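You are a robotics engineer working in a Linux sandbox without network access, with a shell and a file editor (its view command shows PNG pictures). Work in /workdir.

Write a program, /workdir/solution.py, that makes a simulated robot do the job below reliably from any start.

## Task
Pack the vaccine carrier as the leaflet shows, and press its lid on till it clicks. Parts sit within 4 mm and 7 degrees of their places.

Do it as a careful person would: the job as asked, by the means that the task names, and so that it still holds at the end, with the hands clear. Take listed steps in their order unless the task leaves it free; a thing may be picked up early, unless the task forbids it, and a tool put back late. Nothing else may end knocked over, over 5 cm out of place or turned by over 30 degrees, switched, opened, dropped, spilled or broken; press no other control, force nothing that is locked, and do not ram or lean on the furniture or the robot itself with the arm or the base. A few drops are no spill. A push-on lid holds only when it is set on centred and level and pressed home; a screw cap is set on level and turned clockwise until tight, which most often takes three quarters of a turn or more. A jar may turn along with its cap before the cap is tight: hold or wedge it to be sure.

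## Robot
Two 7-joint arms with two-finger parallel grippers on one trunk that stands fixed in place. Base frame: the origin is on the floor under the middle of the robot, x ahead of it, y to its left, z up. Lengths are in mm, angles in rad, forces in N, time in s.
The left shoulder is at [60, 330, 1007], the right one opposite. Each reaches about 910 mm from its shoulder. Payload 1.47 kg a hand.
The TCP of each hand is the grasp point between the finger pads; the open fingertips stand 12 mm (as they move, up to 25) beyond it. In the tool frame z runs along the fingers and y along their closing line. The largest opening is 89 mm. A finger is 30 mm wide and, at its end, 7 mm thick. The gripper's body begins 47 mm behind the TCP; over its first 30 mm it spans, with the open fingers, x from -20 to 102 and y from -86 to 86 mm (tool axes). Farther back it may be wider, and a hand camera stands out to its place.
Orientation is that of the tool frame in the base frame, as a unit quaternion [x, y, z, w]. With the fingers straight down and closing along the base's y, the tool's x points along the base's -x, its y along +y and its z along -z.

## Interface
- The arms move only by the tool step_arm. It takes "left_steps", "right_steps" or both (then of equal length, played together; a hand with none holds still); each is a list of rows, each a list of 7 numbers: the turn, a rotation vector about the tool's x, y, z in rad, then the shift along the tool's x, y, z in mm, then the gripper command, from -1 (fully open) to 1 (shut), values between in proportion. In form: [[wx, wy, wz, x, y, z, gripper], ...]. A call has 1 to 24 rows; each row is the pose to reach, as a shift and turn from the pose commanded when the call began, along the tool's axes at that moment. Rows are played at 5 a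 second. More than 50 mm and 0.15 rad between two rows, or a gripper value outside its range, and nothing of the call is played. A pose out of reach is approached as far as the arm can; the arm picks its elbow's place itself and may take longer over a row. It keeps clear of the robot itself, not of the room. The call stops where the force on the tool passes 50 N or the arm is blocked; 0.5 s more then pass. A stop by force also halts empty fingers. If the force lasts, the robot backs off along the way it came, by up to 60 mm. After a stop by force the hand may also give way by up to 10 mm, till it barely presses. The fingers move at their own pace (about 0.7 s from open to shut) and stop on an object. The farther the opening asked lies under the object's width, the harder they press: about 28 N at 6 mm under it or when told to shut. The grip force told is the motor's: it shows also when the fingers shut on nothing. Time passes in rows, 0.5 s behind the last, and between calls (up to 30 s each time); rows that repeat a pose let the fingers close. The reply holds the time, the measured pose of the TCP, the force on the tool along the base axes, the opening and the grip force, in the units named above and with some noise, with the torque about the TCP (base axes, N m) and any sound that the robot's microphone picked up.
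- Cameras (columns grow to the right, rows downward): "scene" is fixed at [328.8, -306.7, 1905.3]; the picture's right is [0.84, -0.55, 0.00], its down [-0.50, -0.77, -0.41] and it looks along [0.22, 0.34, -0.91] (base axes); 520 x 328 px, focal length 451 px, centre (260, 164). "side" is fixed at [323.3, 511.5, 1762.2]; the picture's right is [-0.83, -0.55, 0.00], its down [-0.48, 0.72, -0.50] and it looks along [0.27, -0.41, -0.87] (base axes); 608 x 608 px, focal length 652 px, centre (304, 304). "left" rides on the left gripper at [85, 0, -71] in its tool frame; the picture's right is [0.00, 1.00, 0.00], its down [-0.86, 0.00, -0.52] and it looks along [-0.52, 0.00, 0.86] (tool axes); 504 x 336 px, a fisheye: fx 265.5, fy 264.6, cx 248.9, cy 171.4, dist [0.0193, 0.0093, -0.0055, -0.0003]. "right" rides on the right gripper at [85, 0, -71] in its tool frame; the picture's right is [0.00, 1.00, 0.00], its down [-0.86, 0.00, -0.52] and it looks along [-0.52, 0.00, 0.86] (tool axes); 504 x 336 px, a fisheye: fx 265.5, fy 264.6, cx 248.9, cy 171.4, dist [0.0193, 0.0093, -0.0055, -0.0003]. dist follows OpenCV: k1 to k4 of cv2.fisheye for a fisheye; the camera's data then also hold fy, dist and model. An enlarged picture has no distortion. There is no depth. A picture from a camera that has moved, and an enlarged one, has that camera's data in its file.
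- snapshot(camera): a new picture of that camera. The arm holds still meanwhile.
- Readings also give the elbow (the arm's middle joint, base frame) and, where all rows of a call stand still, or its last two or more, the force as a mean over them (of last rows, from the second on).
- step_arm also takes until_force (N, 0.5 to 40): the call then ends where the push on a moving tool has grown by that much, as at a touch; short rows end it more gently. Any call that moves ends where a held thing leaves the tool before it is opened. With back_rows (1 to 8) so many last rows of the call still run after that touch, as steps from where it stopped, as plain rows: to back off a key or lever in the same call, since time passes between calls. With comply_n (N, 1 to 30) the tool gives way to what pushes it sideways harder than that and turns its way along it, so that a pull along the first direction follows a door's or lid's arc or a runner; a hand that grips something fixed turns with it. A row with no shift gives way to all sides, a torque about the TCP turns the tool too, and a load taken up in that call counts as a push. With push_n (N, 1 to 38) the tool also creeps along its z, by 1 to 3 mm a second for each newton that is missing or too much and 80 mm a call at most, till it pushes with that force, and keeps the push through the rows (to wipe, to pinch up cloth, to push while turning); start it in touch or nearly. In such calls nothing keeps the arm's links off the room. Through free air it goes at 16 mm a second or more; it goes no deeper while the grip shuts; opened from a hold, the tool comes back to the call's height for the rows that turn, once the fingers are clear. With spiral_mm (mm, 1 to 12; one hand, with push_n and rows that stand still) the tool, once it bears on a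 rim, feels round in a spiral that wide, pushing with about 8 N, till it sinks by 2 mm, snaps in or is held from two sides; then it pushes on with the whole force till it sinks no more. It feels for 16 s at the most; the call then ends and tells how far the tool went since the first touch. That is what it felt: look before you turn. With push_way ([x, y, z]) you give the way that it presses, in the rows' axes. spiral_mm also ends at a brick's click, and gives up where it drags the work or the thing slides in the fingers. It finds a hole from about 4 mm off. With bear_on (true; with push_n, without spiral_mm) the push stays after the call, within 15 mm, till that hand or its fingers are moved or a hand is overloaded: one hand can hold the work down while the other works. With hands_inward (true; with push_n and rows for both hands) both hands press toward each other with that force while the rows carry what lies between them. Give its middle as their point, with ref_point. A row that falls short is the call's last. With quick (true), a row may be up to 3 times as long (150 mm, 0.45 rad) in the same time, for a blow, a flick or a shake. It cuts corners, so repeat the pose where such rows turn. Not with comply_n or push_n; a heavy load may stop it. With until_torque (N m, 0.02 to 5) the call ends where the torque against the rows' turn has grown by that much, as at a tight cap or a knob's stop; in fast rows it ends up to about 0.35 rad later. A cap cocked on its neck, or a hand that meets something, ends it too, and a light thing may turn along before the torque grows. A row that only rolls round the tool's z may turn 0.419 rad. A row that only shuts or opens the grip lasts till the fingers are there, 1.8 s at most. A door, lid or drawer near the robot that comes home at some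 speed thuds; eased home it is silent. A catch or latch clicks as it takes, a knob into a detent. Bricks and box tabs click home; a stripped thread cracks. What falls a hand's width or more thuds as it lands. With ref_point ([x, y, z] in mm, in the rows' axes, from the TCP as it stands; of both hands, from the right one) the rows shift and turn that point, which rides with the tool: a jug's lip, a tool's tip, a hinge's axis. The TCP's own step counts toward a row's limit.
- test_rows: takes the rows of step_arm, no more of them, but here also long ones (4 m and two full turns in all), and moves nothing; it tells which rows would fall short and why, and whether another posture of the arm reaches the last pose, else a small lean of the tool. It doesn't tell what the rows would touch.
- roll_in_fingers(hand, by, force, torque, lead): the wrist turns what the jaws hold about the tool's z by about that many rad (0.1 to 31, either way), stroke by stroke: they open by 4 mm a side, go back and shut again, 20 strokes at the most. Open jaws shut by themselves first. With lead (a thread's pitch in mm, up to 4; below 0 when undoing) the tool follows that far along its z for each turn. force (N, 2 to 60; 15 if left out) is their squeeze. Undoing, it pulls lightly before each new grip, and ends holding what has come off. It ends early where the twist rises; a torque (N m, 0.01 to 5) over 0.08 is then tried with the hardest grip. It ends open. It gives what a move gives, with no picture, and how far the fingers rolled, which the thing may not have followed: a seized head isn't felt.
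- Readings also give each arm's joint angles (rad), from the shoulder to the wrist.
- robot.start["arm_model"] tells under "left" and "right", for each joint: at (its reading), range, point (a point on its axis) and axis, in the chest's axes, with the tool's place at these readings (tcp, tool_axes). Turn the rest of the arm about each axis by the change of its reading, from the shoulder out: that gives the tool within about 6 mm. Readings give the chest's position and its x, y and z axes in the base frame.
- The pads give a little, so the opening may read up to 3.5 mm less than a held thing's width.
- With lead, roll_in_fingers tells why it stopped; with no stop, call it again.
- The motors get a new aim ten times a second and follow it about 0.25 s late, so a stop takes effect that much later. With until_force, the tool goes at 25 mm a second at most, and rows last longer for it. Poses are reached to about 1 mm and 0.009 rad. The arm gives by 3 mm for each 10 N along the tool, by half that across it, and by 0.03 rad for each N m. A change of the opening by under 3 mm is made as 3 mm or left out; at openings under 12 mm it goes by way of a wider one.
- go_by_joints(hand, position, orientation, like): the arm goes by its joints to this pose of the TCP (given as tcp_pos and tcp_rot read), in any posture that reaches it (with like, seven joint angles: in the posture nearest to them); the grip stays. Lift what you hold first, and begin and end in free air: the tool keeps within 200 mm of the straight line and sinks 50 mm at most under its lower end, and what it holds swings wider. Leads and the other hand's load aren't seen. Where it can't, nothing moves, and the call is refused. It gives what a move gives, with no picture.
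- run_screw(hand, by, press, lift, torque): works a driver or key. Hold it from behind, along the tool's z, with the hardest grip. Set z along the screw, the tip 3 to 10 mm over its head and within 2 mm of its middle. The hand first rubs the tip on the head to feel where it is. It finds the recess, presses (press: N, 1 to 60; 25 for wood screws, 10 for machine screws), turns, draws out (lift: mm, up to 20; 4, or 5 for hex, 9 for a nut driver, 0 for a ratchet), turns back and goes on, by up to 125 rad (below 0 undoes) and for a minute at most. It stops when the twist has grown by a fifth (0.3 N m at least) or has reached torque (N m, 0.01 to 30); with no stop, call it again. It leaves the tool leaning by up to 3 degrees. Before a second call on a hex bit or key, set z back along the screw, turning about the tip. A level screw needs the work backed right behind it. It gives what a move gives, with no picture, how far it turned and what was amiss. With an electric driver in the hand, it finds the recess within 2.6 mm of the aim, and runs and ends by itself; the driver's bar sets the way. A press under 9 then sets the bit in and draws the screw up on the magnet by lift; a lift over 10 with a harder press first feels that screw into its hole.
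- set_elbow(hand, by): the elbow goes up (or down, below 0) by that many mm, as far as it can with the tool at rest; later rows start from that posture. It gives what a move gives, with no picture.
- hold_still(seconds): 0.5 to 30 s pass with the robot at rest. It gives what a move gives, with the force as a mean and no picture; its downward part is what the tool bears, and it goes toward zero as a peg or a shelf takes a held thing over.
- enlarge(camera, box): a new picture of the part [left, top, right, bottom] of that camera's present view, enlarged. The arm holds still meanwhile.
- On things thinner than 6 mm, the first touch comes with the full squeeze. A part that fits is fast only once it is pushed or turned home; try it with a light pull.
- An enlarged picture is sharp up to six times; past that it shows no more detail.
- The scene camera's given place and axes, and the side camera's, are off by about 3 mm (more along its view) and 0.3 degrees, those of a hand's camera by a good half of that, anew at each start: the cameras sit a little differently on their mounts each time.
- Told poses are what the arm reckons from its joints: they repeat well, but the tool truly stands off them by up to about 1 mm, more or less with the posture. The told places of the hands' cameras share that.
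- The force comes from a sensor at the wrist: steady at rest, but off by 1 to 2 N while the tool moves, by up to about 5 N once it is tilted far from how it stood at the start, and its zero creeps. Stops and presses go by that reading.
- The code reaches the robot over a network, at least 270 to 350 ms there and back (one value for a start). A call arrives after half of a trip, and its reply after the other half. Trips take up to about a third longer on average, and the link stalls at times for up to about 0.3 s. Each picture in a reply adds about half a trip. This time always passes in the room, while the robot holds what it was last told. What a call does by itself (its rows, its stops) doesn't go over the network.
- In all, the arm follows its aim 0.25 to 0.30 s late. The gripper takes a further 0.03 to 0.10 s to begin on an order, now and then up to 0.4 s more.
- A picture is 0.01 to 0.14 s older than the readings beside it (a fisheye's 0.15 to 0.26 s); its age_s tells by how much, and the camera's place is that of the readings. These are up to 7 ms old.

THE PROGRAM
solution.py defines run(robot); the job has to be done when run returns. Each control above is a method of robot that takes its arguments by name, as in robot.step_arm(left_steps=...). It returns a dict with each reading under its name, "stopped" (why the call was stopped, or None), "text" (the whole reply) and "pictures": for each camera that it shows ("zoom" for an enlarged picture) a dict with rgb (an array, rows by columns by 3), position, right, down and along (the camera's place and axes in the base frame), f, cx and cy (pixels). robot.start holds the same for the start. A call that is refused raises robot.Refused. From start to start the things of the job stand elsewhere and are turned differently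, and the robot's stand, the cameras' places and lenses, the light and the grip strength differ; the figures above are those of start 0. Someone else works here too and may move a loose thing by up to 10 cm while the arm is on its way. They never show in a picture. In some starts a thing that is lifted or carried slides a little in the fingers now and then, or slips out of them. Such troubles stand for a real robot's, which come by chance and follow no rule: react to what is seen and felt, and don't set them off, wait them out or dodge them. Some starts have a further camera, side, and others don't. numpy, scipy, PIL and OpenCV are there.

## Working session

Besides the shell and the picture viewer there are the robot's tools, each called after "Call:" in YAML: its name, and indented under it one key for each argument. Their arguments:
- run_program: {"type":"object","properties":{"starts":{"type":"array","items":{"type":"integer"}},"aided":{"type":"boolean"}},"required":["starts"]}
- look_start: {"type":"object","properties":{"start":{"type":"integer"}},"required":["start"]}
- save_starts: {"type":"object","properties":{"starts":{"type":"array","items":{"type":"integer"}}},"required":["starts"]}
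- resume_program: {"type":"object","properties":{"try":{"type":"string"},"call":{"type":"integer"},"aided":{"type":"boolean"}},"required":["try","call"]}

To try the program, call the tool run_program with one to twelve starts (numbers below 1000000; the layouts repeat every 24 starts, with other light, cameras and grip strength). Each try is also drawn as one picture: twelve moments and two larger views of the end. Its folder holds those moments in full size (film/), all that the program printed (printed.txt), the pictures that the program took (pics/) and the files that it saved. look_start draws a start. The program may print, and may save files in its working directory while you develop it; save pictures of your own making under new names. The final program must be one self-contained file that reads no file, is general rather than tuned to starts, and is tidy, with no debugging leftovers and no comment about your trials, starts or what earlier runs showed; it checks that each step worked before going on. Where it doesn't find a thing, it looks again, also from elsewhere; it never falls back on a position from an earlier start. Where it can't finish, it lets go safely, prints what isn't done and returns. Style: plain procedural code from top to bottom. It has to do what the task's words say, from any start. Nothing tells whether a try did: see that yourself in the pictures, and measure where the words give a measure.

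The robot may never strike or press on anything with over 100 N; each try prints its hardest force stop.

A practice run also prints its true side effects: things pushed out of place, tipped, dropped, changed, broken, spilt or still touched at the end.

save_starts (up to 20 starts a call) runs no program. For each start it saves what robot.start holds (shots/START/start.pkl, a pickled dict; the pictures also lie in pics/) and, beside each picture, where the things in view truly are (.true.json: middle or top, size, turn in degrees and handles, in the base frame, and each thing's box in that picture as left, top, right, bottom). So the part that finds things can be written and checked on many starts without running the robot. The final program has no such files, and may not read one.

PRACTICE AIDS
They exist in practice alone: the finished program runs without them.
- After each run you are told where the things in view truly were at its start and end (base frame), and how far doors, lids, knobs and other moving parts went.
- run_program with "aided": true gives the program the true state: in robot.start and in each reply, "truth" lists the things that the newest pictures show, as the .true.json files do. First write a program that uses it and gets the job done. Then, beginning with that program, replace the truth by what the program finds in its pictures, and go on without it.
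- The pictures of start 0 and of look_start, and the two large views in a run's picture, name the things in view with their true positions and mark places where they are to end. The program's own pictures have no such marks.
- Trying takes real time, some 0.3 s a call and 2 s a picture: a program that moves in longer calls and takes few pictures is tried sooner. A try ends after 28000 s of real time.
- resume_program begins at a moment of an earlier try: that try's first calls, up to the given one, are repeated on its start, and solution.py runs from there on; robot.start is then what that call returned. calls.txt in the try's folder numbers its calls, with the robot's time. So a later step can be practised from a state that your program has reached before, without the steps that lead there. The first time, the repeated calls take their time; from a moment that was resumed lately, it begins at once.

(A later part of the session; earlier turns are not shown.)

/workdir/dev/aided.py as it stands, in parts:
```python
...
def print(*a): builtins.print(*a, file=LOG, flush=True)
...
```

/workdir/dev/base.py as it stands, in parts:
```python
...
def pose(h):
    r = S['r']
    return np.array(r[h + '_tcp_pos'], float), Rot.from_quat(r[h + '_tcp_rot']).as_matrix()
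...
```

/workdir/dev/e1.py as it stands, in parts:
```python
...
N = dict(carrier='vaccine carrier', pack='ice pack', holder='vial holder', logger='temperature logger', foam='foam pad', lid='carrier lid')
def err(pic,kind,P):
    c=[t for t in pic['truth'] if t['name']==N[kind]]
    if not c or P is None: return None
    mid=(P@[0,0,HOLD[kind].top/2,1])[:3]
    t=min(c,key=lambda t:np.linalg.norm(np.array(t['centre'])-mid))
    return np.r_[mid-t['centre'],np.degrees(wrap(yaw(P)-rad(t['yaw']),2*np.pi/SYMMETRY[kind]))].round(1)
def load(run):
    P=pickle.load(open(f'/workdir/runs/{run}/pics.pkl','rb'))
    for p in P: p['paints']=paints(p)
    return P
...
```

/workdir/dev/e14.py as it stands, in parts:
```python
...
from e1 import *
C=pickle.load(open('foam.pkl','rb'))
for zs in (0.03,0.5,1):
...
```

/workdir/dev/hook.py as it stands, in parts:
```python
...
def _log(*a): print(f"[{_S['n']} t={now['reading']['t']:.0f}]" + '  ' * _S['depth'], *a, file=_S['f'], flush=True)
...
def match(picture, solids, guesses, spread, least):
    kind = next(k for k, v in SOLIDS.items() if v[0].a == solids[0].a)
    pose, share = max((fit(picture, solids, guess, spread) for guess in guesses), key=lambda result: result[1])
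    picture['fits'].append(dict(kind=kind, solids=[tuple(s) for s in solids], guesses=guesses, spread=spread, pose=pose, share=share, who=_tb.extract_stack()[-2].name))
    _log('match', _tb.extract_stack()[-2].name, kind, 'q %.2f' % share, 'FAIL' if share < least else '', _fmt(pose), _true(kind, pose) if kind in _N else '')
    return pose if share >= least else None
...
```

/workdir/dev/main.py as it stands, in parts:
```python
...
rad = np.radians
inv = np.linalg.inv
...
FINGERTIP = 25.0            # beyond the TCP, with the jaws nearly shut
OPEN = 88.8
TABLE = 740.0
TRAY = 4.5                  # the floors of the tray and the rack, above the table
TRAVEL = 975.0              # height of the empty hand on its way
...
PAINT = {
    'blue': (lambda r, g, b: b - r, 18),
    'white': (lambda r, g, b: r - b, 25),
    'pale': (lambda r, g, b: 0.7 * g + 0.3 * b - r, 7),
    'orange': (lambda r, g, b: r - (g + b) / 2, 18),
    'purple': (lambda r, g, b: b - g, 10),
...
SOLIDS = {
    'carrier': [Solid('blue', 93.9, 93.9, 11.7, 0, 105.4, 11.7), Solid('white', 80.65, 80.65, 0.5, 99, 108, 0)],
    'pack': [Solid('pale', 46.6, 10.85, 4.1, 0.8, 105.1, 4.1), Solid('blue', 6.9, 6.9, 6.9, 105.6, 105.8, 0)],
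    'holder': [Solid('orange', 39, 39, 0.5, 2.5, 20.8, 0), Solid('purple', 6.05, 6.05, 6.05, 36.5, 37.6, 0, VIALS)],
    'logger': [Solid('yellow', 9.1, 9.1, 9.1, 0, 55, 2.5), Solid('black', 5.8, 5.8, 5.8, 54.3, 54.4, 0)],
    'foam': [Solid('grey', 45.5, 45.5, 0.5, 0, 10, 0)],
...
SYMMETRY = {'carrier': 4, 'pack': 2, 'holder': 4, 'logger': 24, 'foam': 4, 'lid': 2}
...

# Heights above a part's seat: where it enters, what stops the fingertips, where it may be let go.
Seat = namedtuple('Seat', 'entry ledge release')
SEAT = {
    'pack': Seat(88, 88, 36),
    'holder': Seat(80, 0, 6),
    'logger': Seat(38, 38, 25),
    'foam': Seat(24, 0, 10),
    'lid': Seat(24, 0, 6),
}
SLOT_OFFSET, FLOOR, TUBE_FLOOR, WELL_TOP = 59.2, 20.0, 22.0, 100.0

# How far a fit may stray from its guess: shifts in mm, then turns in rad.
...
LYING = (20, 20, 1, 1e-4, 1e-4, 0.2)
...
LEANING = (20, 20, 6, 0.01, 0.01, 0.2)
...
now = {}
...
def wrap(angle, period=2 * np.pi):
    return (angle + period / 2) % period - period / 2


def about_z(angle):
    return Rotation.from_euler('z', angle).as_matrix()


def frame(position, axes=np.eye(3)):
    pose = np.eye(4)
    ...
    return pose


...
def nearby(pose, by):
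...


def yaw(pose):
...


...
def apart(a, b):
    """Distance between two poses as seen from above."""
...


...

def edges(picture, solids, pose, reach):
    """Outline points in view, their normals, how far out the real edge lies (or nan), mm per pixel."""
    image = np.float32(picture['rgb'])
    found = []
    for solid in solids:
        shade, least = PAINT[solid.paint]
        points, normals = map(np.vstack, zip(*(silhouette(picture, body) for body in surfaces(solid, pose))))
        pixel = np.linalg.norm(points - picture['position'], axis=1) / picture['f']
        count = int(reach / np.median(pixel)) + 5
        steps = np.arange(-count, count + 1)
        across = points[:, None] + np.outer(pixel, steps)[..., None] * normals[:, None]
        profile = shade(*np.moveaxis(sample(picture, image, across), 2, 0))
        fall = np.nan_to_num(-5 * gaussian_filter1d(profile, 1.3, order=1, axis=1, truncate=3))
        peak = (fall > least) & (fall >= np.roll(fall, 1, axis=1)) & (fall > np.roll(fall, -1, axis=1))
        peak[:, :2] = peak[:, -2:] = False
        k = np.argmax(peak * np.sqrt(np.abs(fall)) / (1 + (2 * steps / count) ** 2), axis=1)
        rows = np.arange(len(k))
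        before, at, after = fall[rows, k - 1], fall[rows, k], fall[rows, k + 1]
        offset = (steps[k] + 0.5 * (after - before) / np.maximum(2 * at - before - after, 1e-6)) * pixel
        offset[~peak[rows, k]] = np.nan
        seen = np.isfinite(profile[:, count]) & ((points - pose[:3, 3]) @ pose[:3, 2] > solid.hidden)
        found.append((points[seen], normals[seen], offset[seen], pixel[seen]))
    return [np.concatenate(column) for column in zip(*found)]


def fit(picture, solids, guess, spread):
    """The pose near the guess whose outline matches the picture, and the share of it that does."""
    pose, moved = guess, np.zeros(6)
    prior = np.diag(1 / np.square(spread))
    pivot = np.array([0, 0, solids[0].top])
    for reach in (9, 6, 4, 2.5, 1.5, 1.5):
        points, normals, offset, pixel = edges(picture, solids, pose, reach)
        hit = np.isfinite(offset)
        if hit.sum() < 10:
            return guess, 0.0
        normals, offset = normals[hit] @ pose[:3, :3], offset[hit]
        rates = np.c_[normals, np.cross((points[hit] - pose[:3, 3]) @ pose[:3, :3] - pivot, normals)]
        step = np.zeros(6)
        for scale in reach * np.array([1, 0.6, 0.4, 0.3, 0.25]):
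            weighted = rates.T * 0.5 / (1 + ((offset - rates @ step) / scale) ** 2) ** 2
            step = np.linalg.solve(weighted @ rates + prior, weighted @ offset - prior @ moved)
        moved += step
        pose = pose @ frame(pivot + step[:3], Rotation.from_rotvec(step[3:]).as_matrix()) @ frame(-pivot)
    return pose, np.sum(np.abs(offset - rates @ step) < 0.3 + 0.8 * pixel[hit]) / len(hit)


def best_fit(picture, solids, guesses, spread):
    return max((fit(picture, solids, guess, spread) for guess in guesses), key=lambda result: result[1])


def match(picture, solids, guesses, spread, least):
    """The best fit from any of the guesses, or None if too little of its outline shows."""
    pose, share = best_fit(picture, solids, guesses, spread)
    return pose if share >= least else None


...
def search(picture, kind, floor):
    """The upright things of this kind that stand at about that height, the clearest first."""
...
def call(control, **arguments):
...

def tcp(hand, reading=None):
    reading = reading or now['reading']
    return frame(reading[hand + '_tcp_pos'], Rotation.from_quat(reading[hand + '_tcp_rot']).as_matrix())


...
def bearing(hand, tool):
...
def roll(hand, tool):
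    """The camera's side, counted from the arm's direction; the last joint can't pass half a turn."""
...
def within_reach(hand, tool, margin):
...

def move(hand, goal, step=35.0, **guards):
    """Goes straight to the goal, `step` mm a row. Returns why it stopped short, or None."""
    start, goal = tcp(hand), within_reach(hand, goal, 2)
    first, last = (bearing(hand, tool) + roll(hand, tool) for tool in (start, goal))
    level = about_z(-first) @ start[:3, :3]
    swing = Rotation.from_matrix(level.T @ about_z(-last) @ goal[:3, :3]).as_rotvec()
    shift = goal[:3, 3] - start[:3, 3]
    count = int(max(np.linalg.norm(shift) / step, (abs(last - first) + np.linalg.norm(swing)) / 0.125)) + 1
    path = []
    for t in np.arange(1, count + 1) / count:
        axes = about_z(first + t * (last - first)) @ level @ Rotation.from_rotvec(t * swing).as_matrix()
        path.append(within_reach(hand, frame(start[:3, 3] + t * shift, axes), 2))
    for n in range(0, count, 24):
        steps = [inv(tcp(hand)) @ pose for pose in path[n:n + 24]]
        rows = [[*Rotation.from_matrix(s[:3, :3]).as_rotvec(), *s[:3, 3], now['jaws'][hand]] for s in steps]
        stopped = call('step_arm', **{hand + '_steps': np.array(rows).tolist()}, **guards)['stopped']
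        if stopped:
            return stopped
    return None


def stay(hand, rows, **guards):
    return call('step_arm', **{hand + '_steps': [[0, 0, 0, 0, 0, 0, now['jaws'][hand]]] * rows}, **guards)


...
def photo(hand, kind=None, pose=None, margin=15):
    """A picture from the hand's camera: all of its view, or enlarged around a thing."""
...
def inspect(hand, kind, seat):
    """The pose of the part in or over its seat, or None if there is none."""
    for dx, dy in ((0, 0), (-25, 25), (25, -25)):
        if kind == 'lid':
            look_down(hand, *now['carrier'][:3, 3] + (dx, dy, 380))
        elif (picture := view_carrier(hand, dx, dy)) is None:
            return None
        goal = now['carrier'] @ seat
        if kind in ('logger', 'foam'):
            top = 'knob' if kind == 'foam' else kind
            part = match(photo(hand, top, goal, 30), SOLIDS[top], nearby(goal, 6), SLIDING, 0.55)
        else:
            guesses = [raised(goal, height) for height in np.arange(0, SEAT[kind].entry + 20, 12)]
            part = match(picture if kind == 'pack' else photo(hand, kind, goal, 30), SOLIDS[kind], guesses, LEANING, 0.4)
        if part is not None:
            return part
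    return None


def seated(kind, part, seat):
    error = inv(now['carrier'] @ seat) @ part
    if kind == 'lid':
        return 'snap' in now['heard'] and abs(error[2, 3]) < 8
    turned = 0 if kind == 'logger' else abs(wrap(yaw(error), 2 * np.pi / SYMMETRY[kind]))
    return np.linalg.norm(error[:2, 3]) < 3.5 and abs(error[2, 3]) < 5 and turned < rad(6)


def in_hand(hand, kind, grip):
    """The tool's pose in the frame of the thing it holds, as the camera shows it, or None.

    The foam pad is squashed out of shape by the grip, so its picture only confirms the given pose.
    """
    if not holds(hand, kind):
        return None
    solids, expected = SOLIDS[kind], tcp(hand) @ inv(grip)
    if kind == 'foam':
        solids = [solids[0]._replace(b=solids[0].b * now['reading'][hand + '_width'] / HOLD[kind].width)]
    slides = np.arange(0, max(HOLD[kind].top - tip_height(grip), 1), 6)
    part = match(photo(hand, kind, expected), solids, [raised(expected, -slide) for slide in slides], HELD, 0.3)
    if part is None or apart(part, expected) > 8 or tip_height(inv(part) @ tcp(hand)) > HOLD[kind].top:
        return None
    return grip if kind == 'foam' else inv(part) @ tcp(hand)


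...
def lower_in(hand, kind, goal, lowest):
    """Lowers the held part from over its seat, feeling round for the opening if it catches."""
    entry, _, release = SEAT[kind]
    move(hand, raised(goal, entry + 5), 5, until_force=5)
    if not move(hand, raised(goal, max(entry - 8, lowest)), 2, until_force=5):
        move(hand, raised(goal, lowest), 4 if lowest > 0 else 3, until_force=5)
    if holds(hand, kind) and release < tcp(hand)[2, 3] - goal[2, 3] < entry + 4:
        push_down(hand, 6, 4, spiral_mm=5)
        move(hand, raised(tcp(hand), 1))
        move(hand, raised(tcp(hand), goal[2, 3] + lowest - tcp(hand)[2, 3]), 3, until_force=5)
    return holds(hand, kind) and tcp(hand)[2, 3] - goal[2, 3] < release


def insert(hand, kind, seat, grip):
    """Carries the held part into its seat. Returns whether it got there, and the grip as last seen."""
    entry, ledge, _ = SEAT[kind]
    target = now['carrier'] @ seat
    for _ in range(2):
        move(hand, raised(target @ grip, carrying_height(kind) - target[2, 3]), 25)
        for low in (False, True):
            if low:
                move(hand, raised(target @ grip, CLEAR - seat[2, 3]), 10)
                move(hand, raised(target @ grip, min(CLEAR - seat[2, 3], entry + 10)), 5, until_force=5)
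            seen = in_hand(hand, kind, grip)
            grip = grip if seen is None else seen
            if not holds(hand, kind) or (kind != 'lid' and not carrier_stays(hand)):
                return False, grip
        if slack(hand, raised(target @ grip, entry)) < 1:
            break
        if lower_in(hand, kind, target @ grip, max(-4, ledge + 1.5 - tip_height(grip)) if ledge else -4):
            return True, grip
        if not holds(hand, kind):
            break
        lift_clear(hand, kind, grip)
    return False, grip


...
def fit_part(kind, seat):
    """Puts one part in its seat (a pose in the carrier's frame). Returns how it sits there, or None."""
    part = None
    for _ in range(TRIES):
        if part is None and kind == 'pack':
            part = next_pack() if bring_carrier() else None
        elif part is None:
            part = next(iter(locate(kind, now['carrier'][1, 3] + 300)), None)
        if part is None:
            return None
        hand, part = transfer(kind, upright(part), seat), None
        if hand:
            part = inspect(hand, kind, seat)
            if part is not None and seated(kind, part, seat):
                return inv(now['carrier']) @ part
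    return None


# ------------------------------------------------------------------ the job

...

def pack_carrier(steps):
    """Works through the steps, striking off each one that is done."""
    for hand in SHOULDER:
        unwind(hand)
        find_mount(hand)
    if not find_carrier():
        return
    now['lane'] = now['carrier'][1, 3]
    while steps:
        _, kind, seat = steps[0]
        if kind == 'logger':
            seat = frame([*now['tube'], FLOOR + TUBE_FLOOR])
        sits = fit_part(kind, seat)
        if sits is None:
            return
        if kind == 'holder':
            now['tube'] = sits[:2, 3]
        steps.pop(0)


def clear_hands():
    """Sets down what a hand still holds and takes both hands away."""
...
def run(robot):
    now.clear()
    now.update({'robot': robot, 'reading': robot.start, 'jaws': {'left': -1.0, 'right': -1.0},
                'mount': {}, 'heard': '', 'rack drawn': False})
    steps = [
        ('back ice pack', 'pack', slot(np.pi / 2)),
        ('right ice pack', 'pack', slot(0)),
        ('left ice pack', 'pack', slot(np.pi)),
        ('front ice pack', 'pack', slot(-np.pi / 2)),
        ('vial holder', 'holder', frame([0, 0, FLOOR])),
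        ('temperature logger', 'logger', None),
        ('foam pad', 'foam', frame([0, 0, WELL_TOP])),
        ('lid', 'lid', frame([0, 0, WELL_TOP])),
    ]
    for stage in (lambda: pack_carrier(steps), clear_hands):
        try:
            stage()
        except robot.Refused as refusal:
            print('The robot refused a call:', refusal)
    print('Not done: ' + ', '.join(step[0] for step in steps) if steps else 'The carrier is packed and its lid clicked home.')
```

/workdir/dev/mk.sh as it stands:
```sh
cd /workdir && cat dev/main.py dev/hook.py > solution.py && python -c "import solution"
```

```bash
cd /workdir && grep -B6 -A8 "< grasp None" runs/014_start51/log.txt runs/014_start54/log.txt | cut -d/ -f2- | cut -c1-190; grep -B12 -A3 "held thing left" runs/014_start52/log.txt | cut -c1-170
```

```text
014_start51/log.txt-[208 t=373] > fit_part foam
014_start51/log.txt-[212 t=382]   search foam 2 [590.7, 31.8, 744.9] yaw 94.8 tilt 0.0 ERR [0.7, -0.2, 0.9] yaw -0.2 ttilt 0; [578.9, -245.9, 744.9] yaw 0.3 tilt 0.0 ERR [-11.1, -277.9, 0.9]
014_start51/log.txt-[212 t=382]   plan foam right lean 0 slack 79.1 head [95.0, -0.0]
014_start51/log.txt-[212 t=382]   > grasp right foam
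014_start51/log.txt-[216 t=399]     match grasp foam q 0.62  [582.5, 31.9, 745.7] yaw 94.5 tilt 0.0 ERR [-7.5, -0.1, 1.7] yaw -0.5 ttilt 0
014_start51/log.txt-[219 t=403]     match grasp foam q 0.73  [591.0, 31.8, 743.4] yaw 94.3 tilt 0.0 ERR [1.0, -0.2, -0.6] yaw -0.7 ttilt 0
014_start51/log.txt:[219 t=403]   < grasp None
014_start51/log.txt-[224 t=415]   search foam 2 [579.1, -264.6, 744.9] yaw 0.5 tilt 0.0 ERR [-10.9, -296.6, 0.9] yaw -4.5 ttilt 0; [590.4, 31.9, 744.9] yaw 94.9 tilt 0.0 ERR [0.4, -0.1, 0.9]
014_start51/log.txt-[224 t=415]   plan foam right lean 0 slack 79.3 head [95.0, -0.0]
014_start51/log.txt-[224 t=415]   > grasp right foam
014_start51/log.txt-[228 t=433]     match grasp foam q 0.61  [591.9, 32.8, 745.8] yaw 94.5 tilt 0.0 ERR [1.9, 0.8, 1.8] yaw -0.5 ttilt 0
014_start51/log.txt-[231 t=437]     match grasp foam q 0.70  [591.2, 32.0, 743.4] yaw 94.4 tilt 0.0 ERR [1.2, -0.0, -0.6] yaw -0.6 ttilt 0
014_start51/log.txt-[233 t=441]   < grasp [591.2, 32.0, 743.4] yaw 94.4 tilt 0.0
014_start51/log.txt-[235 t=443]   match in_hand foam q 0.72  [592.0, 30.3, 770.3] yaw 94.3 tilt 0.1 ERR [1.0, -0.7, -3.7] yaw -0.7 ttilt 0
014_start51/log.txt-[235 t=443]   in_hand change [0.0, 0.0, -0.0] yaw -0.0 tilt 0.0 depth 12.6 w 13.7 gf 27.0
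--
014_start54/log.txt-[222 t=409] > fit_part foam
014_start54/log.txt-[225 t=414]   search foam 2 [577.6, -27.1, 743.5] yaw -0.4 tilt 0.0 ERR [-12.4, -304.1, -0.5] yaw 0.6 ttilt 0; [589.5, 277.1, 743.5] yaw 89.1 tilt 0.0 ERR [-0.5, 0.1, -0.
014_start54/log.txt-[225 t=414]   plan foam left lean 0 slack 116.9 head [-91.0, -0.0]
014_start54/log.txt-[225 t=414]   > grasp left foam
014_start54/log.txt-[228 t=427]     match grasp foam q 0.62  [580.3, 275.8, 744.9] yaw 89.0 tilt 0.0 ERR [-9.7, -1.2, 0.9] yaw -0.0 ttilt 0
014_start54/log.txt-[231 t=430]     match grasp foam q 0.66  [588.7, 275.8, 744.1] yaw 88.6 tilt 0.0 ERR [-0.3, -1.2, 0.1] yaw -0.4 ttilt 0
014_start54/log.txt:[231 t=430]   < grasp None
014_start54/log.txt-[235 t=439]   search foam 2 [588.3, 277.1, 743.5] yaw -1.2 tilt 0.0 ERR [-0.7, 0.1, -0.5] yaw -0.2 ttilt 0; [576.2, -12.1, 743.5] yaw -0.3 tilt 0.0 ERR [-12.8, -289.1, -0
014_start54/log.txt-[235 t=439]   plan foam left lean 0 slack 116.9 head [-1.0, -0.0]
014_start54/log.txt-[235 t=439]   > grasp left foam
014_start54/log.txt-[238 t=450]     match grasp foam q 0.70  [588.4, 276.3, 743.6] yaw -1.1 tilt 0.0 ERR [-0.6, -0.7, -0.4] yaw -0.1 ttilt 0
014_start54/log.txt-[241 t=453]     match grasp foam q 0.65  [588.1, 276.7, 743.6] yaw -1.1 tilt 0.0 ERR [-0.9, -0.3, -0.4] yaw -0.1 ttilt 0
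014_start54/log.txt-[242 t=455]   < grasp [588.1, 276.7, 743.6] yaw -1.1 tilt 0.0
014_start54/log.txt-[244 t=457]   match in_hand foam q 0.76  [588.1, 275.7, 772.7] yaw -1.2 tilt 0.2 ERR [-1.9, -0.3, -1.3] yaw -0.2 ttilt 0
014_start54/log.txt-[244 t=457]   in_hand change [0.0, -0.0, 0.0] yaw -0.0 tilt 0.0 depth 12.2 w 13.2 gf 28.1
[166 t=324]     match view_carrier carrier q 0.96  [590.7, 84.8, 739.9] yaw -90.1 tilt 0.0 ERR [0.7, -0.2, -0.1] yaw -0.1 ttilt 0
[166 t=324]     match inspect pack q 0.65  [531.3, 85.3, 761.4] yaw -90.5 tilt 0.0 ERR [1.3, -0.6, 1.4] yaw 0.5 ttilt 0
[166 t=324]   < inspect True rel [-0.5, -0.2, 1.5] yaw -0.4 tilt 0.0
[166 t=324] < fit_part ok
[166 t=324] > fit_part holder
[170 t=331]   search holder 1 [595.2, 426.3, 744.4] yaw 3.1 tilt 0.0 ERR [0.2, 0.3, 0.4] yaw 0.1 ttilt 0;
[170 t=331]   plan holder left lean 0 slack 108.6 head [3.0, -0.0]
[172 t=335]   match view_carrier carrier q 0.96  [590.6, 85.4, 739.3] yaw -90.2 tilt 0.0 ERR [0.6, 0.4, -0.7] yaw -0.2 ttilt 0
[172 t=335]   > grasp left holder
[176 t=346]     match grasp holder q 0.81  [594.4, 425.8, 744.5] yaw 3.1 tilt 0.0 ERR [-0.6, -0.2, 0.5] yaw 0.1 ttilt 0
[179 t=350]     match grasp holder q 0.59  [594.4, 425.9, 744.5] yaw 3.2 tilt 0.0 ERR [-0.6, -0.1, 0.5] yaw 0.2 ttilt 0
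[180 t=352]   < grasp [594.4, 425.9, 744.5] yaw 3.2 tilt 0.0
[181 t=354]   STOP stopped in row 4 (left hand): the held thing left the tool; the commanded pose is now the  [([595.2, 425.4, 840.3], [0.0, 0.0, 0.2])]
[181 t=354]   in_hand None w 0.0 gf 22.3
[186 t=361]   search holder 1 [595.1, 425.6, 744.6] yaw 3.1 tilt 0.0 ERR [0.1, 0.6, 0.6] yaw 0.1 ttilt 0;
[186 t=361]   plan holder left lean 0 slack 109.1 head [3.0, -0.0]
--
[271 t=505]   > inspect left foam
[273 t=507]     match view_carrier carrier q 0.96  [590.7, 85.3, 739.3] yaw -90.1 tilt 0.0 ERR [0.7, 0.3, -0.7] yaw -0.1 ttilt 0
[274 t=507]     match inspect knob q 0.96  [590.2, 84.6, 839.3] yaw -90.1 tilt 0.0 ERR [0.2, -0.4, -0.7] yaw -0.1 ttilt 0
[274 t=507]   < inspect True rel [0.7, -0.5, 0.0] yaw 0.1 tilt 0.0
[274 t=507] < fit_part ok
[274 t=507] > fit_part lid
[277 t=512]   search lid 1 [764.9, 355.2, 743.3] yaw 93.0 tilt 0.0 ERR [0.9, 0.2, -0.7] yaw 0.0 ttilt 0;
[277 t=512]   plan lid left lean 0 slack 12.7 head [-87.0, -90.0]
[277 t=512]   > grasp left lid
[280 t=524]     match grasp lid q 0.91  [764.1, 356.0, 745.6] yaw 93.2 tilt 0.0 ERR [0.1, 1.0, 1.6] yaw 0.2 ttilt 0
[283 t=528]     match grasp lid q 0.85  [764.2, 355.7, 745.4] yaw 93.2 tilt 0.0 ERR [0.2, 0.7, 1.4] yaw 0.2 ttilt 0
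[284 t=530]   < grasp [764.2, 355.7, 745.4] yaw 93.2 tilt 0.0
[285 t=532]   STOP stopped in row 4 (left hand): the held thing left the tool; the commanded pose is now the  [([764.5, 355.8, 842.7], [-0.7, -0.2, 0.3])]
[285 t=532]   in_hand None w 0.0 gf 22.4
[290 t=542]   search lid 1 [766.0, 355.5, 743.7] yaw 93.7 tilt 0.0 ERR [2.0, 0.6, -0.3] yaw -0.3 ttilt 0;
[290 t=542]   plan lid left lean 0 slack 11.6 head [-86.0, -90.0]
```

```bash
cd /workdir && python dev/show.py 014_start51 2 0.6 216 228 && cp pics/t.png pics/t1.png && python dev/show.py 014_start54 2 0.6 228 238 && python -c "
import cv2,numpy as np
a=cv2.imread('pics/t1.png');b=cv2.imread('pics/t.png');cv2.imwrite('pics/t.png',np.vstack([a,b[:,:a.shape[1]]]))"
```

```text
(no output)
```

View /workdir/pics/t.png

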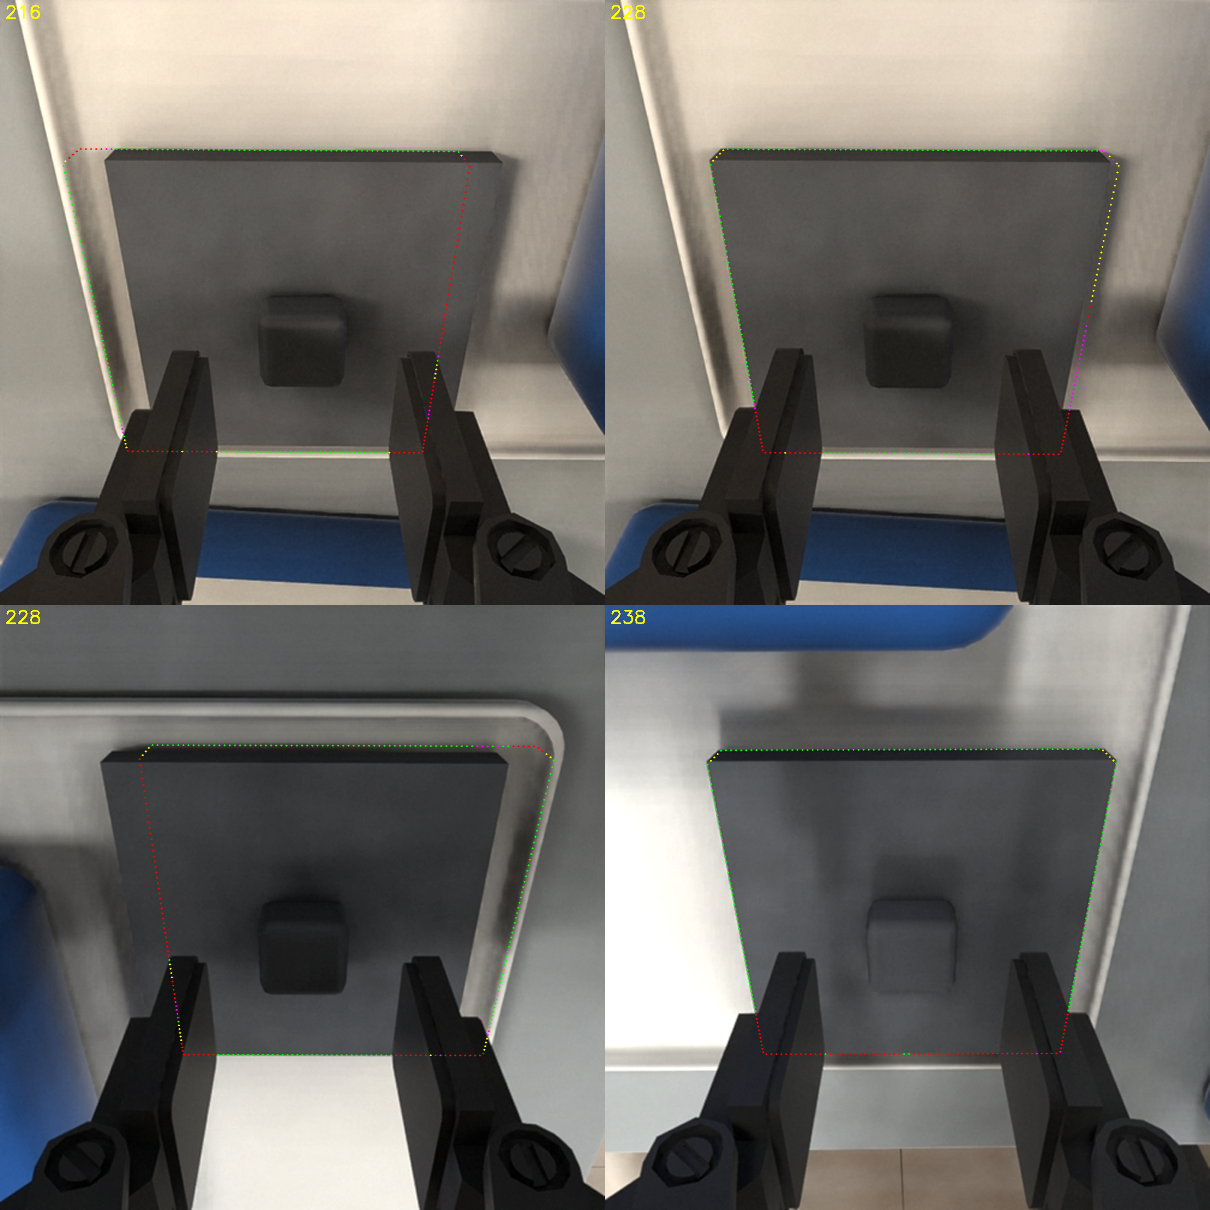

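```bash
cd /workdir/dev && cat > e10.py <<'EOF'
import sys,glob,collections
import main
from e1 import *
C=[]
for d in sorted(glob.glob('/workdir/runs/01[234]_*')):
    for p in pickle.load(open(d+'/pics.pkl','rb')):
        for f in p['fits']:
            if f['kind'] in('foam','knob'): C.append((d.split('/')[-1],p,f))
pickle.dump(C,open('foam.pkl','wb'))
rng=np.random.default_rng(1)
src=open('main.py').read()
a=src.index('def edges'); b=src.index('def fit(')
def test(name,shade,least,pick):
    PAINT['grey']=(shade,least)
    E=[];Q=[];wrong=[]
    for d,p,f in C:
        if f['who']!='grasp': continue
        t=[t for t in p['truth'] if t['name']=='foam pad'][0]
        T=frame(np.array(t['centre'])-[0,0,12],about_z(rad(t['yaw'])))
        if apart(T,f['guesses'][0])>20: continue
        for k in range(2):
            g=frame([*rng.normal(0,1.5,2),rng.normal(0,.6)])@T
            R=[fit(p,SOLIDS['foam'],x,LYING) for x in nearby(g,7)]
            for nm,pk in pick.items():
                P,q=pk(R,g); e=err(p,'foam',P)
                E.append((nm,abs(e[:2]).max(),q))
    for nm in pick:
        e=np.array([x[1:] for x in E if x[0]==nm]); print(name,least,nm,'wrong',(e[:,0]>3).sum(),'of',len(e),'q',np.sort(e[:,1])[:5].round(2),flush=True)
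pick=dict(best=lambda R,g:max(R,key=lambda r:r[1]),first=lambda R,g:R[0],pen=lambda R,g:max(R,key=lambda r:r[1]-0.015*apart(r[0],g)))
test('log',lambda r,g,b:-100*np.log(r+g+b+30),20,pick)
test('log',lambda r,g,b:-100*np.log(r+g+b+30),10,pick)
test('inv',lambda r,g,b:30000/(r+g+b+90),10,pick)
test('inv',lambda r,g,b:30000/(r+g+b+90),18,pick)
EOF
time python e10.py
```

```text
log 20 best wrong 4 of 164 q [0.6  0.61 0.62 0.62 0.62]
log 20 first wrong 2 of 164 q [0.48 0.54 0.55 0.57 0.61]
log 20 pen wrong 0 of 164 q [0.55 0.55 0.57 0.61 0.62]
log 10 best wrong 6 of 164 q [0.56 0.63 0.63 0.63 0.63]
log 10 first wrong 0 of 164 q [0.5  0.51 0.52 0.52 0.55]
log 10 pen wrong 1 of 164 q [0.56 0.58 0.59 0.62 0.62]
inv 10 best wrong 3 of 164 q [0.6  0.61 0.62 0.63 0.64]
inv 10 first wrong 1 of 164 q [0.5  0.58 0.6  0.6  0.61]
inv 10 pen wrong 1 of 164 q [0.6  0.61 0.61 0.61 0.62]
inv 18 best wrong 2 of 164 q [0.56 0.59 0.61 0.62 0.63]
inv 18 first wrong 0 of 164 q [0.55 0.56 0.57 0.61 0.61]
inv 18 pen wrong 0 of 164 q [0.55 0.56 0.61 0.61 0.63]
real	0m27.135s
user	0m25.735s
sys	0m1.467s
```

```bash
cd /workdir/dev && python - <<'EOF'
s=open('main.py').read()
def rep(a,b,n=1):
    global s
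    assert s.count(a)==n,(a,s.count(a))
    s=s.replace(a,b)
rep('''    return max((fit(picture, solids, guess, spread) for guess in guesses), key=lambda result: result[1])
''','''    """Of the fits from these guesses the one that matches best, favouring those near the first guess."""
    fits = [fit(picture, solids, guess, spread) for guess in guesses]
    return max(fits, key=lambda result: result[1] - 0.015 * apart(result[0], guesses[0]))
''')
open('main.py','w').write(s)
h=open('hook.py').read()
h=h.replace("pose, share = max((fit(picture, solids, guess, spread) for guess in guesses), key=lambda result: result[1])","pose, share = best_fit(picture, solids, guesses, spread)")
open('hook.py','w').write(h)
EOF
cat > e15.py <<'EOF'
import sys,glob,collections
from e1 import *
S=collections.defaultdict(list)
for d in sorted(glob.glob('/workdir/runs/%s_*'%sys.argv[1])):
    for p in pickle.load(open(d+'/pics.pkl','rb')):
        for f in p['fits']:
            k=f['kind']
            if f['who']=='search':
                r=search(p,k,f['floor']); t=[t for t in p['truth'] if t['name']==N[k]]
                e=[err(p,k,P) for P in r]; e=[abs(x[:2]).max() if x is not None else 999 for x in e]
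                S['search',k]+=[x for x in e if x<100]; S['searchfalse',k]+=[x for x in e if x>=100]
            elif f['who'] in('grasp','inspect') and f['share']>.45:
                P,q=best_fit(p,SOLIDS[k],f['guesses'],f['spread']); e=err(p,'foam' if k=='knob' else k,P)
                if e is not None: S[f['who'],k].append(abs(e[:2]).max())
for k,v in sorted(S.items()): print(k,len(v),np.sort(v)[::-1][:6])
EOF
(python e15.py 013 > /tmp/a.txt &  python e15.py 014 > /tmp/b.txt; wait); cat /tmp/a.txt /tmp/b.txt
```

```text
('grasp', 'carrier') 24 [1.9 1.8 1.8 1.7 1.6 1.6]
('grasp', 'foam') 35 [35.3  1.7  1.6  1.5  1.5  1.5]
('grasp', 'holder') 24 [2.7 2.4 2.1 1.9 1.7 1.6]
('grasp', 'lid') 24 [2.3 2.1 2.  2.  1.8 1.7]
('grasp', 'logger') 23 [1.7 1.7 1.  1.  0.9 0.9]
('grasp', 'pack') 116 [1.5 1.4 1.3 1.3 1.2 1.2]
('inspect', 'holder') 12 [1.9 1.8 1.3 1.3 1.2 0.9]
('inspect', 'knob') 12 [1.1 1.1 1.  0.9 0.9 0.9]
('inspect', 'lid') 12 [1.4 1.3 1.3 1.2 1.1 0.9]
('inspect', 'logger') 12 [1.4 1.3 1.3 1.3 1.  0.9]
('inspect', 'pack') 48 [1.8 1.7 1.6 1.5 1.5 1.4]
('search', 'carrier') 24 [2.4 2.1 2.  1.9 1.8 1.6]
('search', 'foam') 19 [3.7 2.4 2.4 2.1 1.6 1.6]
('search', 'holder') 12 [2.  2.  1.7 1.4 1.4 1.2]
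('search', 'lid') 12 [2.3 2.  2.  1.7 1.6 1.5]
('search', 'logger') 12 [2.9 2.1 1.8 1.6 1.4 1.4]
('search', 'pack') 176 [19.5 17.6 17.2 17.  16.  15.8]
('searchfalse', 'carrier') 0 []
('searchfalse', 'foam') 21 [327.3 324.4 324.2 323.6 321.4 321.2]
('searchfalse', 'holder') 0 []
('searchfalse', 'lid') 0 []
('searchfalse', 'logger') 0 []
('searchfalse', 'pack') 0 []
('grasp', 'carrier') 24 [2.4 2.1 2.  1.8 1.7 1.6]
('grasp', 'foam') 28 [8.5 1.9 1.9 1.9 1.8 1.8]
('grasp', 'holder') 26 [1.5 1.4 1.4 1.4 1.3 1.3]
('grasp', 'lid') 26 [1.8 1.5 1.2 1.1 1.1 1.1]
('grasp', 'logger') 23 [1.4 1.1 1.1 1.1 1.  0.9]
('grasp', 'pack') 106 [1.6 1.4 1.4 1.3 1.3 1.3]
('inspect', 'holder') 12 [1.5 1.2 1.  0.9 0.8 0.6]
('inspect', 'knob') 12 [1.1 1.1 1.  0.9 0.9 0.7]
('inspect', 'lid') 12 [1.2 1.2 1.2 0.7 0.7 0.6]
('inspect', 'logger') 12 [1.1 1.1 1.  1.  0.8 0.6]
('inspect', 'pack') 48 [1.9 1.8 1.6 1.5 1.4 1.4]
('search', 'carrier') 26 [2.5 1.9 1.8 1.7 1.6 1.5]
('search', 'foam') 15 [6.7 4.9 1.9 1.2 1.1 1.1]
('search', 'holder') 14 [1.4 1.1 1.1 1.  0.9 0.9]
('search', 'lid') 13 [2.  1.8 1.6 1.5 1.3 1.2]
('search', 'logger') 12 [2.4 2.  1.7 1.3 1.2 1. ]
('search', 'pack') 153 [26.8 16.2 16.2 15.8 13.8 13.7]
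('searchfalse', 'carrier') 0 []
('searchfalse', 'foam') 15 [327.4 326.5 321.5 307.5 297.9 289.1]
('searchfalse', 'holder') 0 []
('searchfalse', 'lid') 0 []
('searchfalse', 'logger') 0 []
('searchfalse', 'pack') 0 []
```

```bash
cd /workdir && python - <<'EOF'
import re,glob,collections,numpy as np
S=collections.defaultdict(list); I=collections.defaultdict(list)
for f in glob.glob('runs/01[34]_*/log.txt'):
    for l in open(f):
        m=re.search(r'> (inspect|insert) \w+ (\w+)',l)
        if m: k=m.group(2)
        m=re.search(r'< (inspect|insert) (\w+) rel \[(.*)\] yaw (\S+) tilt (\S+)',l)
        if m:
            v=[float(x) for x in m.group(3).split(',')]; y=(float(m.group(4))+45)%90-45
            (S if m.group(1)=='inspect' else I)[k].append([np.hypot(*v[:2]),v[2],y,float(m.group(5))])
for D in (S,I):
  for k,v in D.items():
    v=np.array(v); print(k,len(v),'xy max',np.sort(v[:,0])[-3:].round(1),'z',v[:,1].min(),np.median(v[:,1]).round(1),v[:,1].max(),'yaw',abs(v[:,2]).max().round(1),'tilt',v[:,3].max())
  print()
EOF
```

```text
pack 96 xy max [2.1 2.1 2.2] z -0.1 1.0 2.6 yaw 1.4 tilt 0.1
holder 24 xy max [1.8 1.8 1.9] z -1.5 0.2 1.3 yaw 0.5 tilt 0.1
logger 24 xy max [1.3 1.5 3.4] z 0.0 0.0 0.0 yaw 1.0 tilt 0.0
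foam 24 xy max [1.4 1.4 2. ] z 0.0 0.0 0.0 yaw 0.8 tilt 0.0
lid 24 xy max [3.1 3.6 3.7] z -0.6 0.6 1.3 yaw 0.4 tilt 0.4

pack 96 xy max [1.3 1.3 1.4] z 11.6 26.6 30.1 yaw 0.6 tilt 0.5
holder 24 xy max [1.2 1.3 1.8] z -1.0 3.4 6.0 yaw 0.3 tilt 0.8
logger 24 xy max [0.8 0.8 0.8] z 15.0 17.6 19.8 yaw 0.5 tilt 0.4
foam 24 xy max [1.  1.2 1.3] z -0.9 0.5 6.9 yaw 0.5 tilt 0.6
lid 24 xy max [0.8 0.9 1. ] z 1.3 2.6 3.8 yaw 0.4 tilt 0.4
```

```bash
cd /workdir && python - <<'EOF'
import re,glob
for f in sorted(glob.glob('runs/01[1234]_*/log.txt')):
    k=None;ev=[];prev=None
    for l in open(f):
        m=re.search(r'> fit_part (\w+)',l)
        if m: k=m.group(1)
        if 'held thing left' in l: ev.append(k+':OUT@'+re.search(r'\(\[.*?, .*?, (.*?)\]',l).group(1))
        if '> set_down' in l: ev.append(k+':setdown')
        m=re.search(r'in_hand change \[.*?, .*?, (.*?)\].*tilt (\S+) depth (\S+)',l)
        if m and abs(float(m.group(1)))>3.5 and k!='foam': ev.append(f'{k}:slid{m.group(1)}')
    if ev: print(f.split('/')[1],' '.join(ev))
EOF
```

```text
011_start10 holder:setdown holder:setdown holder:setdown holder:setdown holder:setdown
011_start3 pack:slid-5.0 pack:setdown
012_start10 foam:setdown
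012_start4 pack:slid-5.4
012_start5 pack:slid-31.1 pack:setdown
012_start6 pack:slid-3.9 pack:slid-7.4
012_start8 pack:slid-4.6 holder:OUT@935.2 lid:slid-4.9
013_start25 pack:slid-4.9 holder:slid-3.8
013_start26 pack:slid-4.7
013_start28 pack:slid-30.3 pack:setdown pack:slid-8.0
013_start29 pack:slid-30.8 pack:setdown pack:slid-30.4 pack:setdown pack:slid-3.7 pack:slid-6.0
013_start34 pack:slid-3.6 pack:slid-7.2 pack:slid-3.6
013_start4 pack:OUT@924.3 foam:setdown
014_start48 pack:slid-4.7 pack:slid-5.8
014_start52 pack:slid-6.1 holder:OUT@840.3 lid:OUT@842.7
014_start53 pack:slid-5.2 pack:slid-4.0
014_start54 pack:slid-4.9 lid:slid-13.2
014_start55 pack:slid-31.3 pack:setdown pack:slid-5.4 pack:slid-5.7
```

```bash
cd /workdir/dev && python - <<'EOF'
s=open('main.py').read()
def rep(a,b,n=1):
    global s
    assert s.count(a)==n,(a,s.count(a))
    s=s.replace(a,b)
rep(s[s.index("def move(hand, goal"):s.index("def stay(")],'''def straight_path(hand, start, goal, step):
    """Poses at most `step` mm apart, turning the way round that the last joint allows."""
    first, last = (bearing(hand, tool) + roll(hand, tool) for tool in (start, goal))
    level = about_z(-first) @ start[:3, :3]
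    swing = Rotation.from_matrix(level.T @ about_z(-last) @ goal[:3, :3]).as_rotvec()
    shift = goal[:3, 3] - start[:3, 3]
    count = int(max(np.linalg.norm(shift) / step, (abs(last - first) + np.linalg.norm(swing)) / 0.125)) + 1
    path = []
    for t in np.arange(1, count + 1) / count:
        axes = about_z(first + t * (last - first)) @ level @ Rotation.from_rotvec(t * swing).as_matrix()
        path.append(within_reach(hand, frame(start[:3, 3] + t * shift, axes), 2))
    return path


def move(hand, goal, step=35.0, **guards):
    """Goes straight to the goal, `step` mm a row. Returns why it stopped short, or None."""
    goal = within_reach(hand, goal, 2)
    for _ in range(5):
        path = [inv(tcp(hand)) @ pose for pose in straight_path(hand, tcp(hand), goal, step)]
        rows = [[*Rotation.from_matrix(pose[:3, :3]).as_rotvec(), *pose[:3, 3], now['jaws'][hand]] for pose in path]
        stopped = call('step_arm', **{hand + '_steps': np.array(rows[:MOST_ROWS]).tolist()}, **guards)['stopped']
        if stopped or len(rows) <= MOST_ROWS:
            return stopped
    return 'the arm does not get there'


''')
rep("OPEN = 88.8\n","OPEN = 88.8\nMOST_ROWS = 24\n")
rep(s[s.index("# Heights above a part's seat"):s.index("SLOT_OFFSET, FLOOR")],'''# Heights above a part's seat: where it enters, what stops the fingertips, where it may be let go.
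# Last, how far to the side it may seem to sit: all but the pad are held in place by their walls.
Seat = namedtuple('Seat', 'entry ledge release play')
SEAT = {
    'pack': Seat(88, 88, 36, 6),
    'holder': Seat(80, 0, 10, 6),
    'logger': Seat(38, 38, 25, 6),
    'foam': Seat(24, 0, 14, 3.5),
    'lid': Seat(24, 0, 8, 8),
}
''')
rep(s[s.index("def seated"):s.index("def in_hand")],'''def seated(kind, part, seat):
    error = inv(now['carrier'] @ seat) @ part
    turned = 0 if kind == 'logger' else abs(wrap(yaw(error), 2 * np.pi / SYMMETRY[kind]))
    fits = np.linalg.norm(error[:2, 3]) < SEAT[kind].play and abs(error[2, 3]) < 6 and turned < rad(6)
    return fits and (kind != 'lid' or 'snap' in now['heard'])


''')
rep("    entry, _, release = SEAT[kind]\n","    entry, release = SEAT[kind].entry, SEAT[kind].release\n")
rep("    entry, ledge, _ = SEAT[kind]\n","    entry, ledge = SEAT[kind].entry, SEAT[kind].ledge\n")
rep('''    for stage in (lambda: pack_carrier(steps), clear_hands):
        try:
            stage()
        except robot.Refused as refusal:
            print('The robot refused a call:', refusal)
    print('Not done: ' + ', '.join(step[0] for step in steps) if steps else 'The carrier is packed and its lid clicked home.')''','''    try:
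        pack_carrier(steps)
    except robot.Refused as refusal:
        print('The robot refused a call:', refusal)
    clear_hands()
    if steps:
        print('Not done:', ', '.join(name for name, _, _ in steps))
    else:
        print('The carrier is packed and its lid clicked home.')''')
open('main.py','w').write(s)
EOF
sh mk.sh; python -m pyflakes main.py 2>&1 | head; awk 'length>120{print FILENAME": "FNR" "length}' main.py; tail -c 200 main.py | od -c | tail -3
```

```text
python3.13: No module named pyflakes
main.py: 565 121
0000260   i   t   s       l   i   d       c   l   i   c   k   e   d    
0000300   h   o   m   e   .   '   )  \n
0000310
```

```bash
cd /workdir/dev && python - <<'EOF'
s=open('main.py').read()
def rep(a,b,n=1):
    global s
    assert s.count(a)==n,(a,s.count(a))
    s=s.replace(a,b)
rep('''                return inv(now['carrier']) @ part
    return None
''','''                return inv(now['carrier']) @ part
            if 'snap' in now['heard']:
                break
    return None
''')
rep('''            part = match(picture if kind == 'pack' else photo(hand, kind, goal, 30), SOLIDS[kind], guesses, LEANING, 0.4)
''','''            view = picture if kind == 'pack' else photo(hand, kind, goal, 30)
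            part = match(view, SOLIDS[kind], guesses, LEANING, 0.4)
''')
open('main.py','w').write(s)
EOF
grep -n "fit_part lid" ../runs/014_start35/log.txt
cat > inject1.py <<'EOF'

# ---- test of the fallback paths: lid only; first joint move refused; first presses too weak
_pc = pack_carrier
def pack_carrier(steps):
    del steps[:-1]
    _pc(steps)
_c2 = call
_T = dict(j=0, p=0)
def call(control, **kw):
    if control == 'go_by_joints':
        _T['j'] += 1
        if _T['j'] in (1, 3, 4, 5): kw['position'] = [1800, 0, 1000]
    if kw.get('push_n') == 38: kw['push_n'] = 2
    if kw.get('until_force') == 40:
        _T['p'] += 1
        if _T['p'] <= 2: kw['until_force'] = 1.5
    r = _c2(control, **kw)
    if 'push_n' in kw or kw.get('until_force') in (40, 1.5): _log('PRESS', r['left_tcp_pos'], r['left_contact_force'], r.get('stopped'))
    return r
EOF
cat main.py hook.py inject1.py > ../solution.py
```

```text
192:[232 t=391] > fit_part lid
```

Call:
resume_program:
  try: "014_start35"
  call: 232
  aided: true

```text
start 35: the program crashed; ended at 417 s after 18 calls; force stops 0; side effects: none; picture: runs/015_start35/film.png
truly, at the start (base frame, mm): vaccine carrier middle [657.0, -33.0, 794.0], turned -102.0 degrees; ice pack middle [603.0, -236.0, 797.0], turned -103.0 degrees; ice pack middle [658.0, -249.0, 797.0], turned -103.0 degrees; ice pack middle [712.0, -261.0, 797.0], turned -103.0 degrees; ice pack middle [767.0, -274.0, 797.0], turned -103.0 degrees; vial holder middle [587.0, 334.0, 774.0], turned -86.0 degrees; temperature logger middle [610.0, 254.0, 771.0], turned 48.0 degrees; foam pad middle [597.0, 176.0, 756.0], turned -86.0 degrees; carrier lid middle [757.0, 264.0, 776.0], turned -86.0 degrees; green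 t-shirt middle [647.0, -513.0, 792.0], its own corners (two of the hem, then the upper outer ends) [[757.0, -488.0, 795.0], [754.0, -564.0, 789.0], [675.0, -580.0, 791.0], [678.0, -451.0, 792.0]], the middle of its top edge [759.0, -511.0, 791.0], 28% lying open; white kit tray middle [697.0, 260.0, 744.0], turned -86.0 degrees; folded green t-shirt middle [666.0, -510.0, 771.0], turned -89.0 degrees; folded green t-shirt middle [665.0, -519.0, 750.0], turned -91.0 degrees
truly, at the end (base frame, mm): vaccine carrier middle [591.0, -33.0, 794.0], turned -90.0 degrees; ice pack middle [650.0, -32.0, 812.0], turned -90.0 degrees; ice pack middle [590.0, -91.0, 812.0], turned -180.0 degrees; ice pack middle [590.0, 28.0, 812.0], turned -180.0 degrees; ice pack middle [531.0, -31.0, 812.0], turned -91.0 degrees; vial holder middle [591.0, -32.0, 790.0], turned -90.0 degrees; temperature logger middle [591.0, -32.0, 809.0], turned 33.0 degrees; foam pad middle [592.0, -34.0, 852.0], turned -90.0 degrees; carrier lid middle [757.0, 264.0, 776.0], turned -86.0 degrees; green t-shirt middle [647.0, -513.0, 792.0], its own corners (two of the hem, then the upper outer ends) [[757.0, -488.0, 795.0], [754.0, -564.0, 789.0], [675.0, -580.0, 791.0], [678.0, -451.0, 792.0]], the middle of its top edge [759.0, -511.0, 791.0], 28% lying open; folded green t-shirt middle [666.0, -510.0, 771.0], turned -89.0 degrees; folded green t-shirt middle [665.0, -519.0, 750.0], turned -91.0 degrees; ice pack rack middle [685.0, -255.0, 755.0], turned -103.0 degrees; white kit tray middle [697.0, 260.0, 744.0], turned -86.0 degrees; carrier leaflet middle [954.0, -121.0, 873.0], turned -92.0 degrees
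Traceback (most recent call last):
  File "solution.py", line 945, in run
    try: _run(robot)
         ~~~~^^^^^^^
  File "solution.py", line 873, in run
    pack_carrier(steps)
    ~~~~~~~~~~~~^^^^^^^
  File "solution.py", line 955, in pack_carrier
    _pc(steps)
    ~~~^^^^^^^
  File "solution.py", line 841, in pack_carrier
    sits = fit_part(kind, seat)
  File "solution.py", line 927, in g
    try: r = f(*a, **k)
             ~^^^^^^^^^
  File "solution.py", line 813, in fit_part
    hand, part = transfer(kind, upright(part), seat), None
                 ~~~~~~~~^^^^^^^^^^^^^^^^^^^^^^^^^^^
  File "solution.py", line 786, in transfer
    if now['viewer'] != hand and view_carrier(hand) is None:
                                 ~~~~~~~~~~~~^^^^^^
  File "solution.py", line 536, in view_carrier
    picture = photo(hand, 'carrier', now['carrier'], 25)
  File "solution.py", line 912, in photo
    p = _photo(*a, **k); p['n'] = _S['n']; p['truth'] = _S['truth']; p['tcp'] = tcp(a[0]); p['fits'] = []; _S['pics'].append(p); return p
  File "solution.py", line 463, in photo
    lens = start['pictures'][hand]
           ~~~~~~~~~~~~~~~~~^^^^^^
KeyError: 'left'
```

```bash
cd /workdir/dev && python - <<'EOF'
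s=open('main.py').read()
def rep(a,b,n=1):
    global s
    assert s.count(a)==n,(a,s.count(a))
    s=s.replace(a,b)
rep('''['pictures'][hand]
    else:
        start = now['robot'].start
        lens = start['pictures'][hand]
        pose = tcp(hand, start) @ inv(tcp(hand)) @ pose
''','''['pictures'][hand]
        now['lens'][hand] = picture, tcp(hand)
    else:
        lens, tool = now['lens'][hand]
        pose = tool @ inv(tcp(hand)) @ pose
''')
rep('''def tcp(hand, reading=None):
    reading = reading or now['reading']
''','''def tcp(hand):
    reading = now['reading']
''')
rep("'mount': {}, 'heard'","'lens': {}, 'mount': {}, 'heard'")
open('main.py','w').write(s)
EOF
cat main.py hook.py inject1.py > ../solution.py
```

```text
(no output)
```

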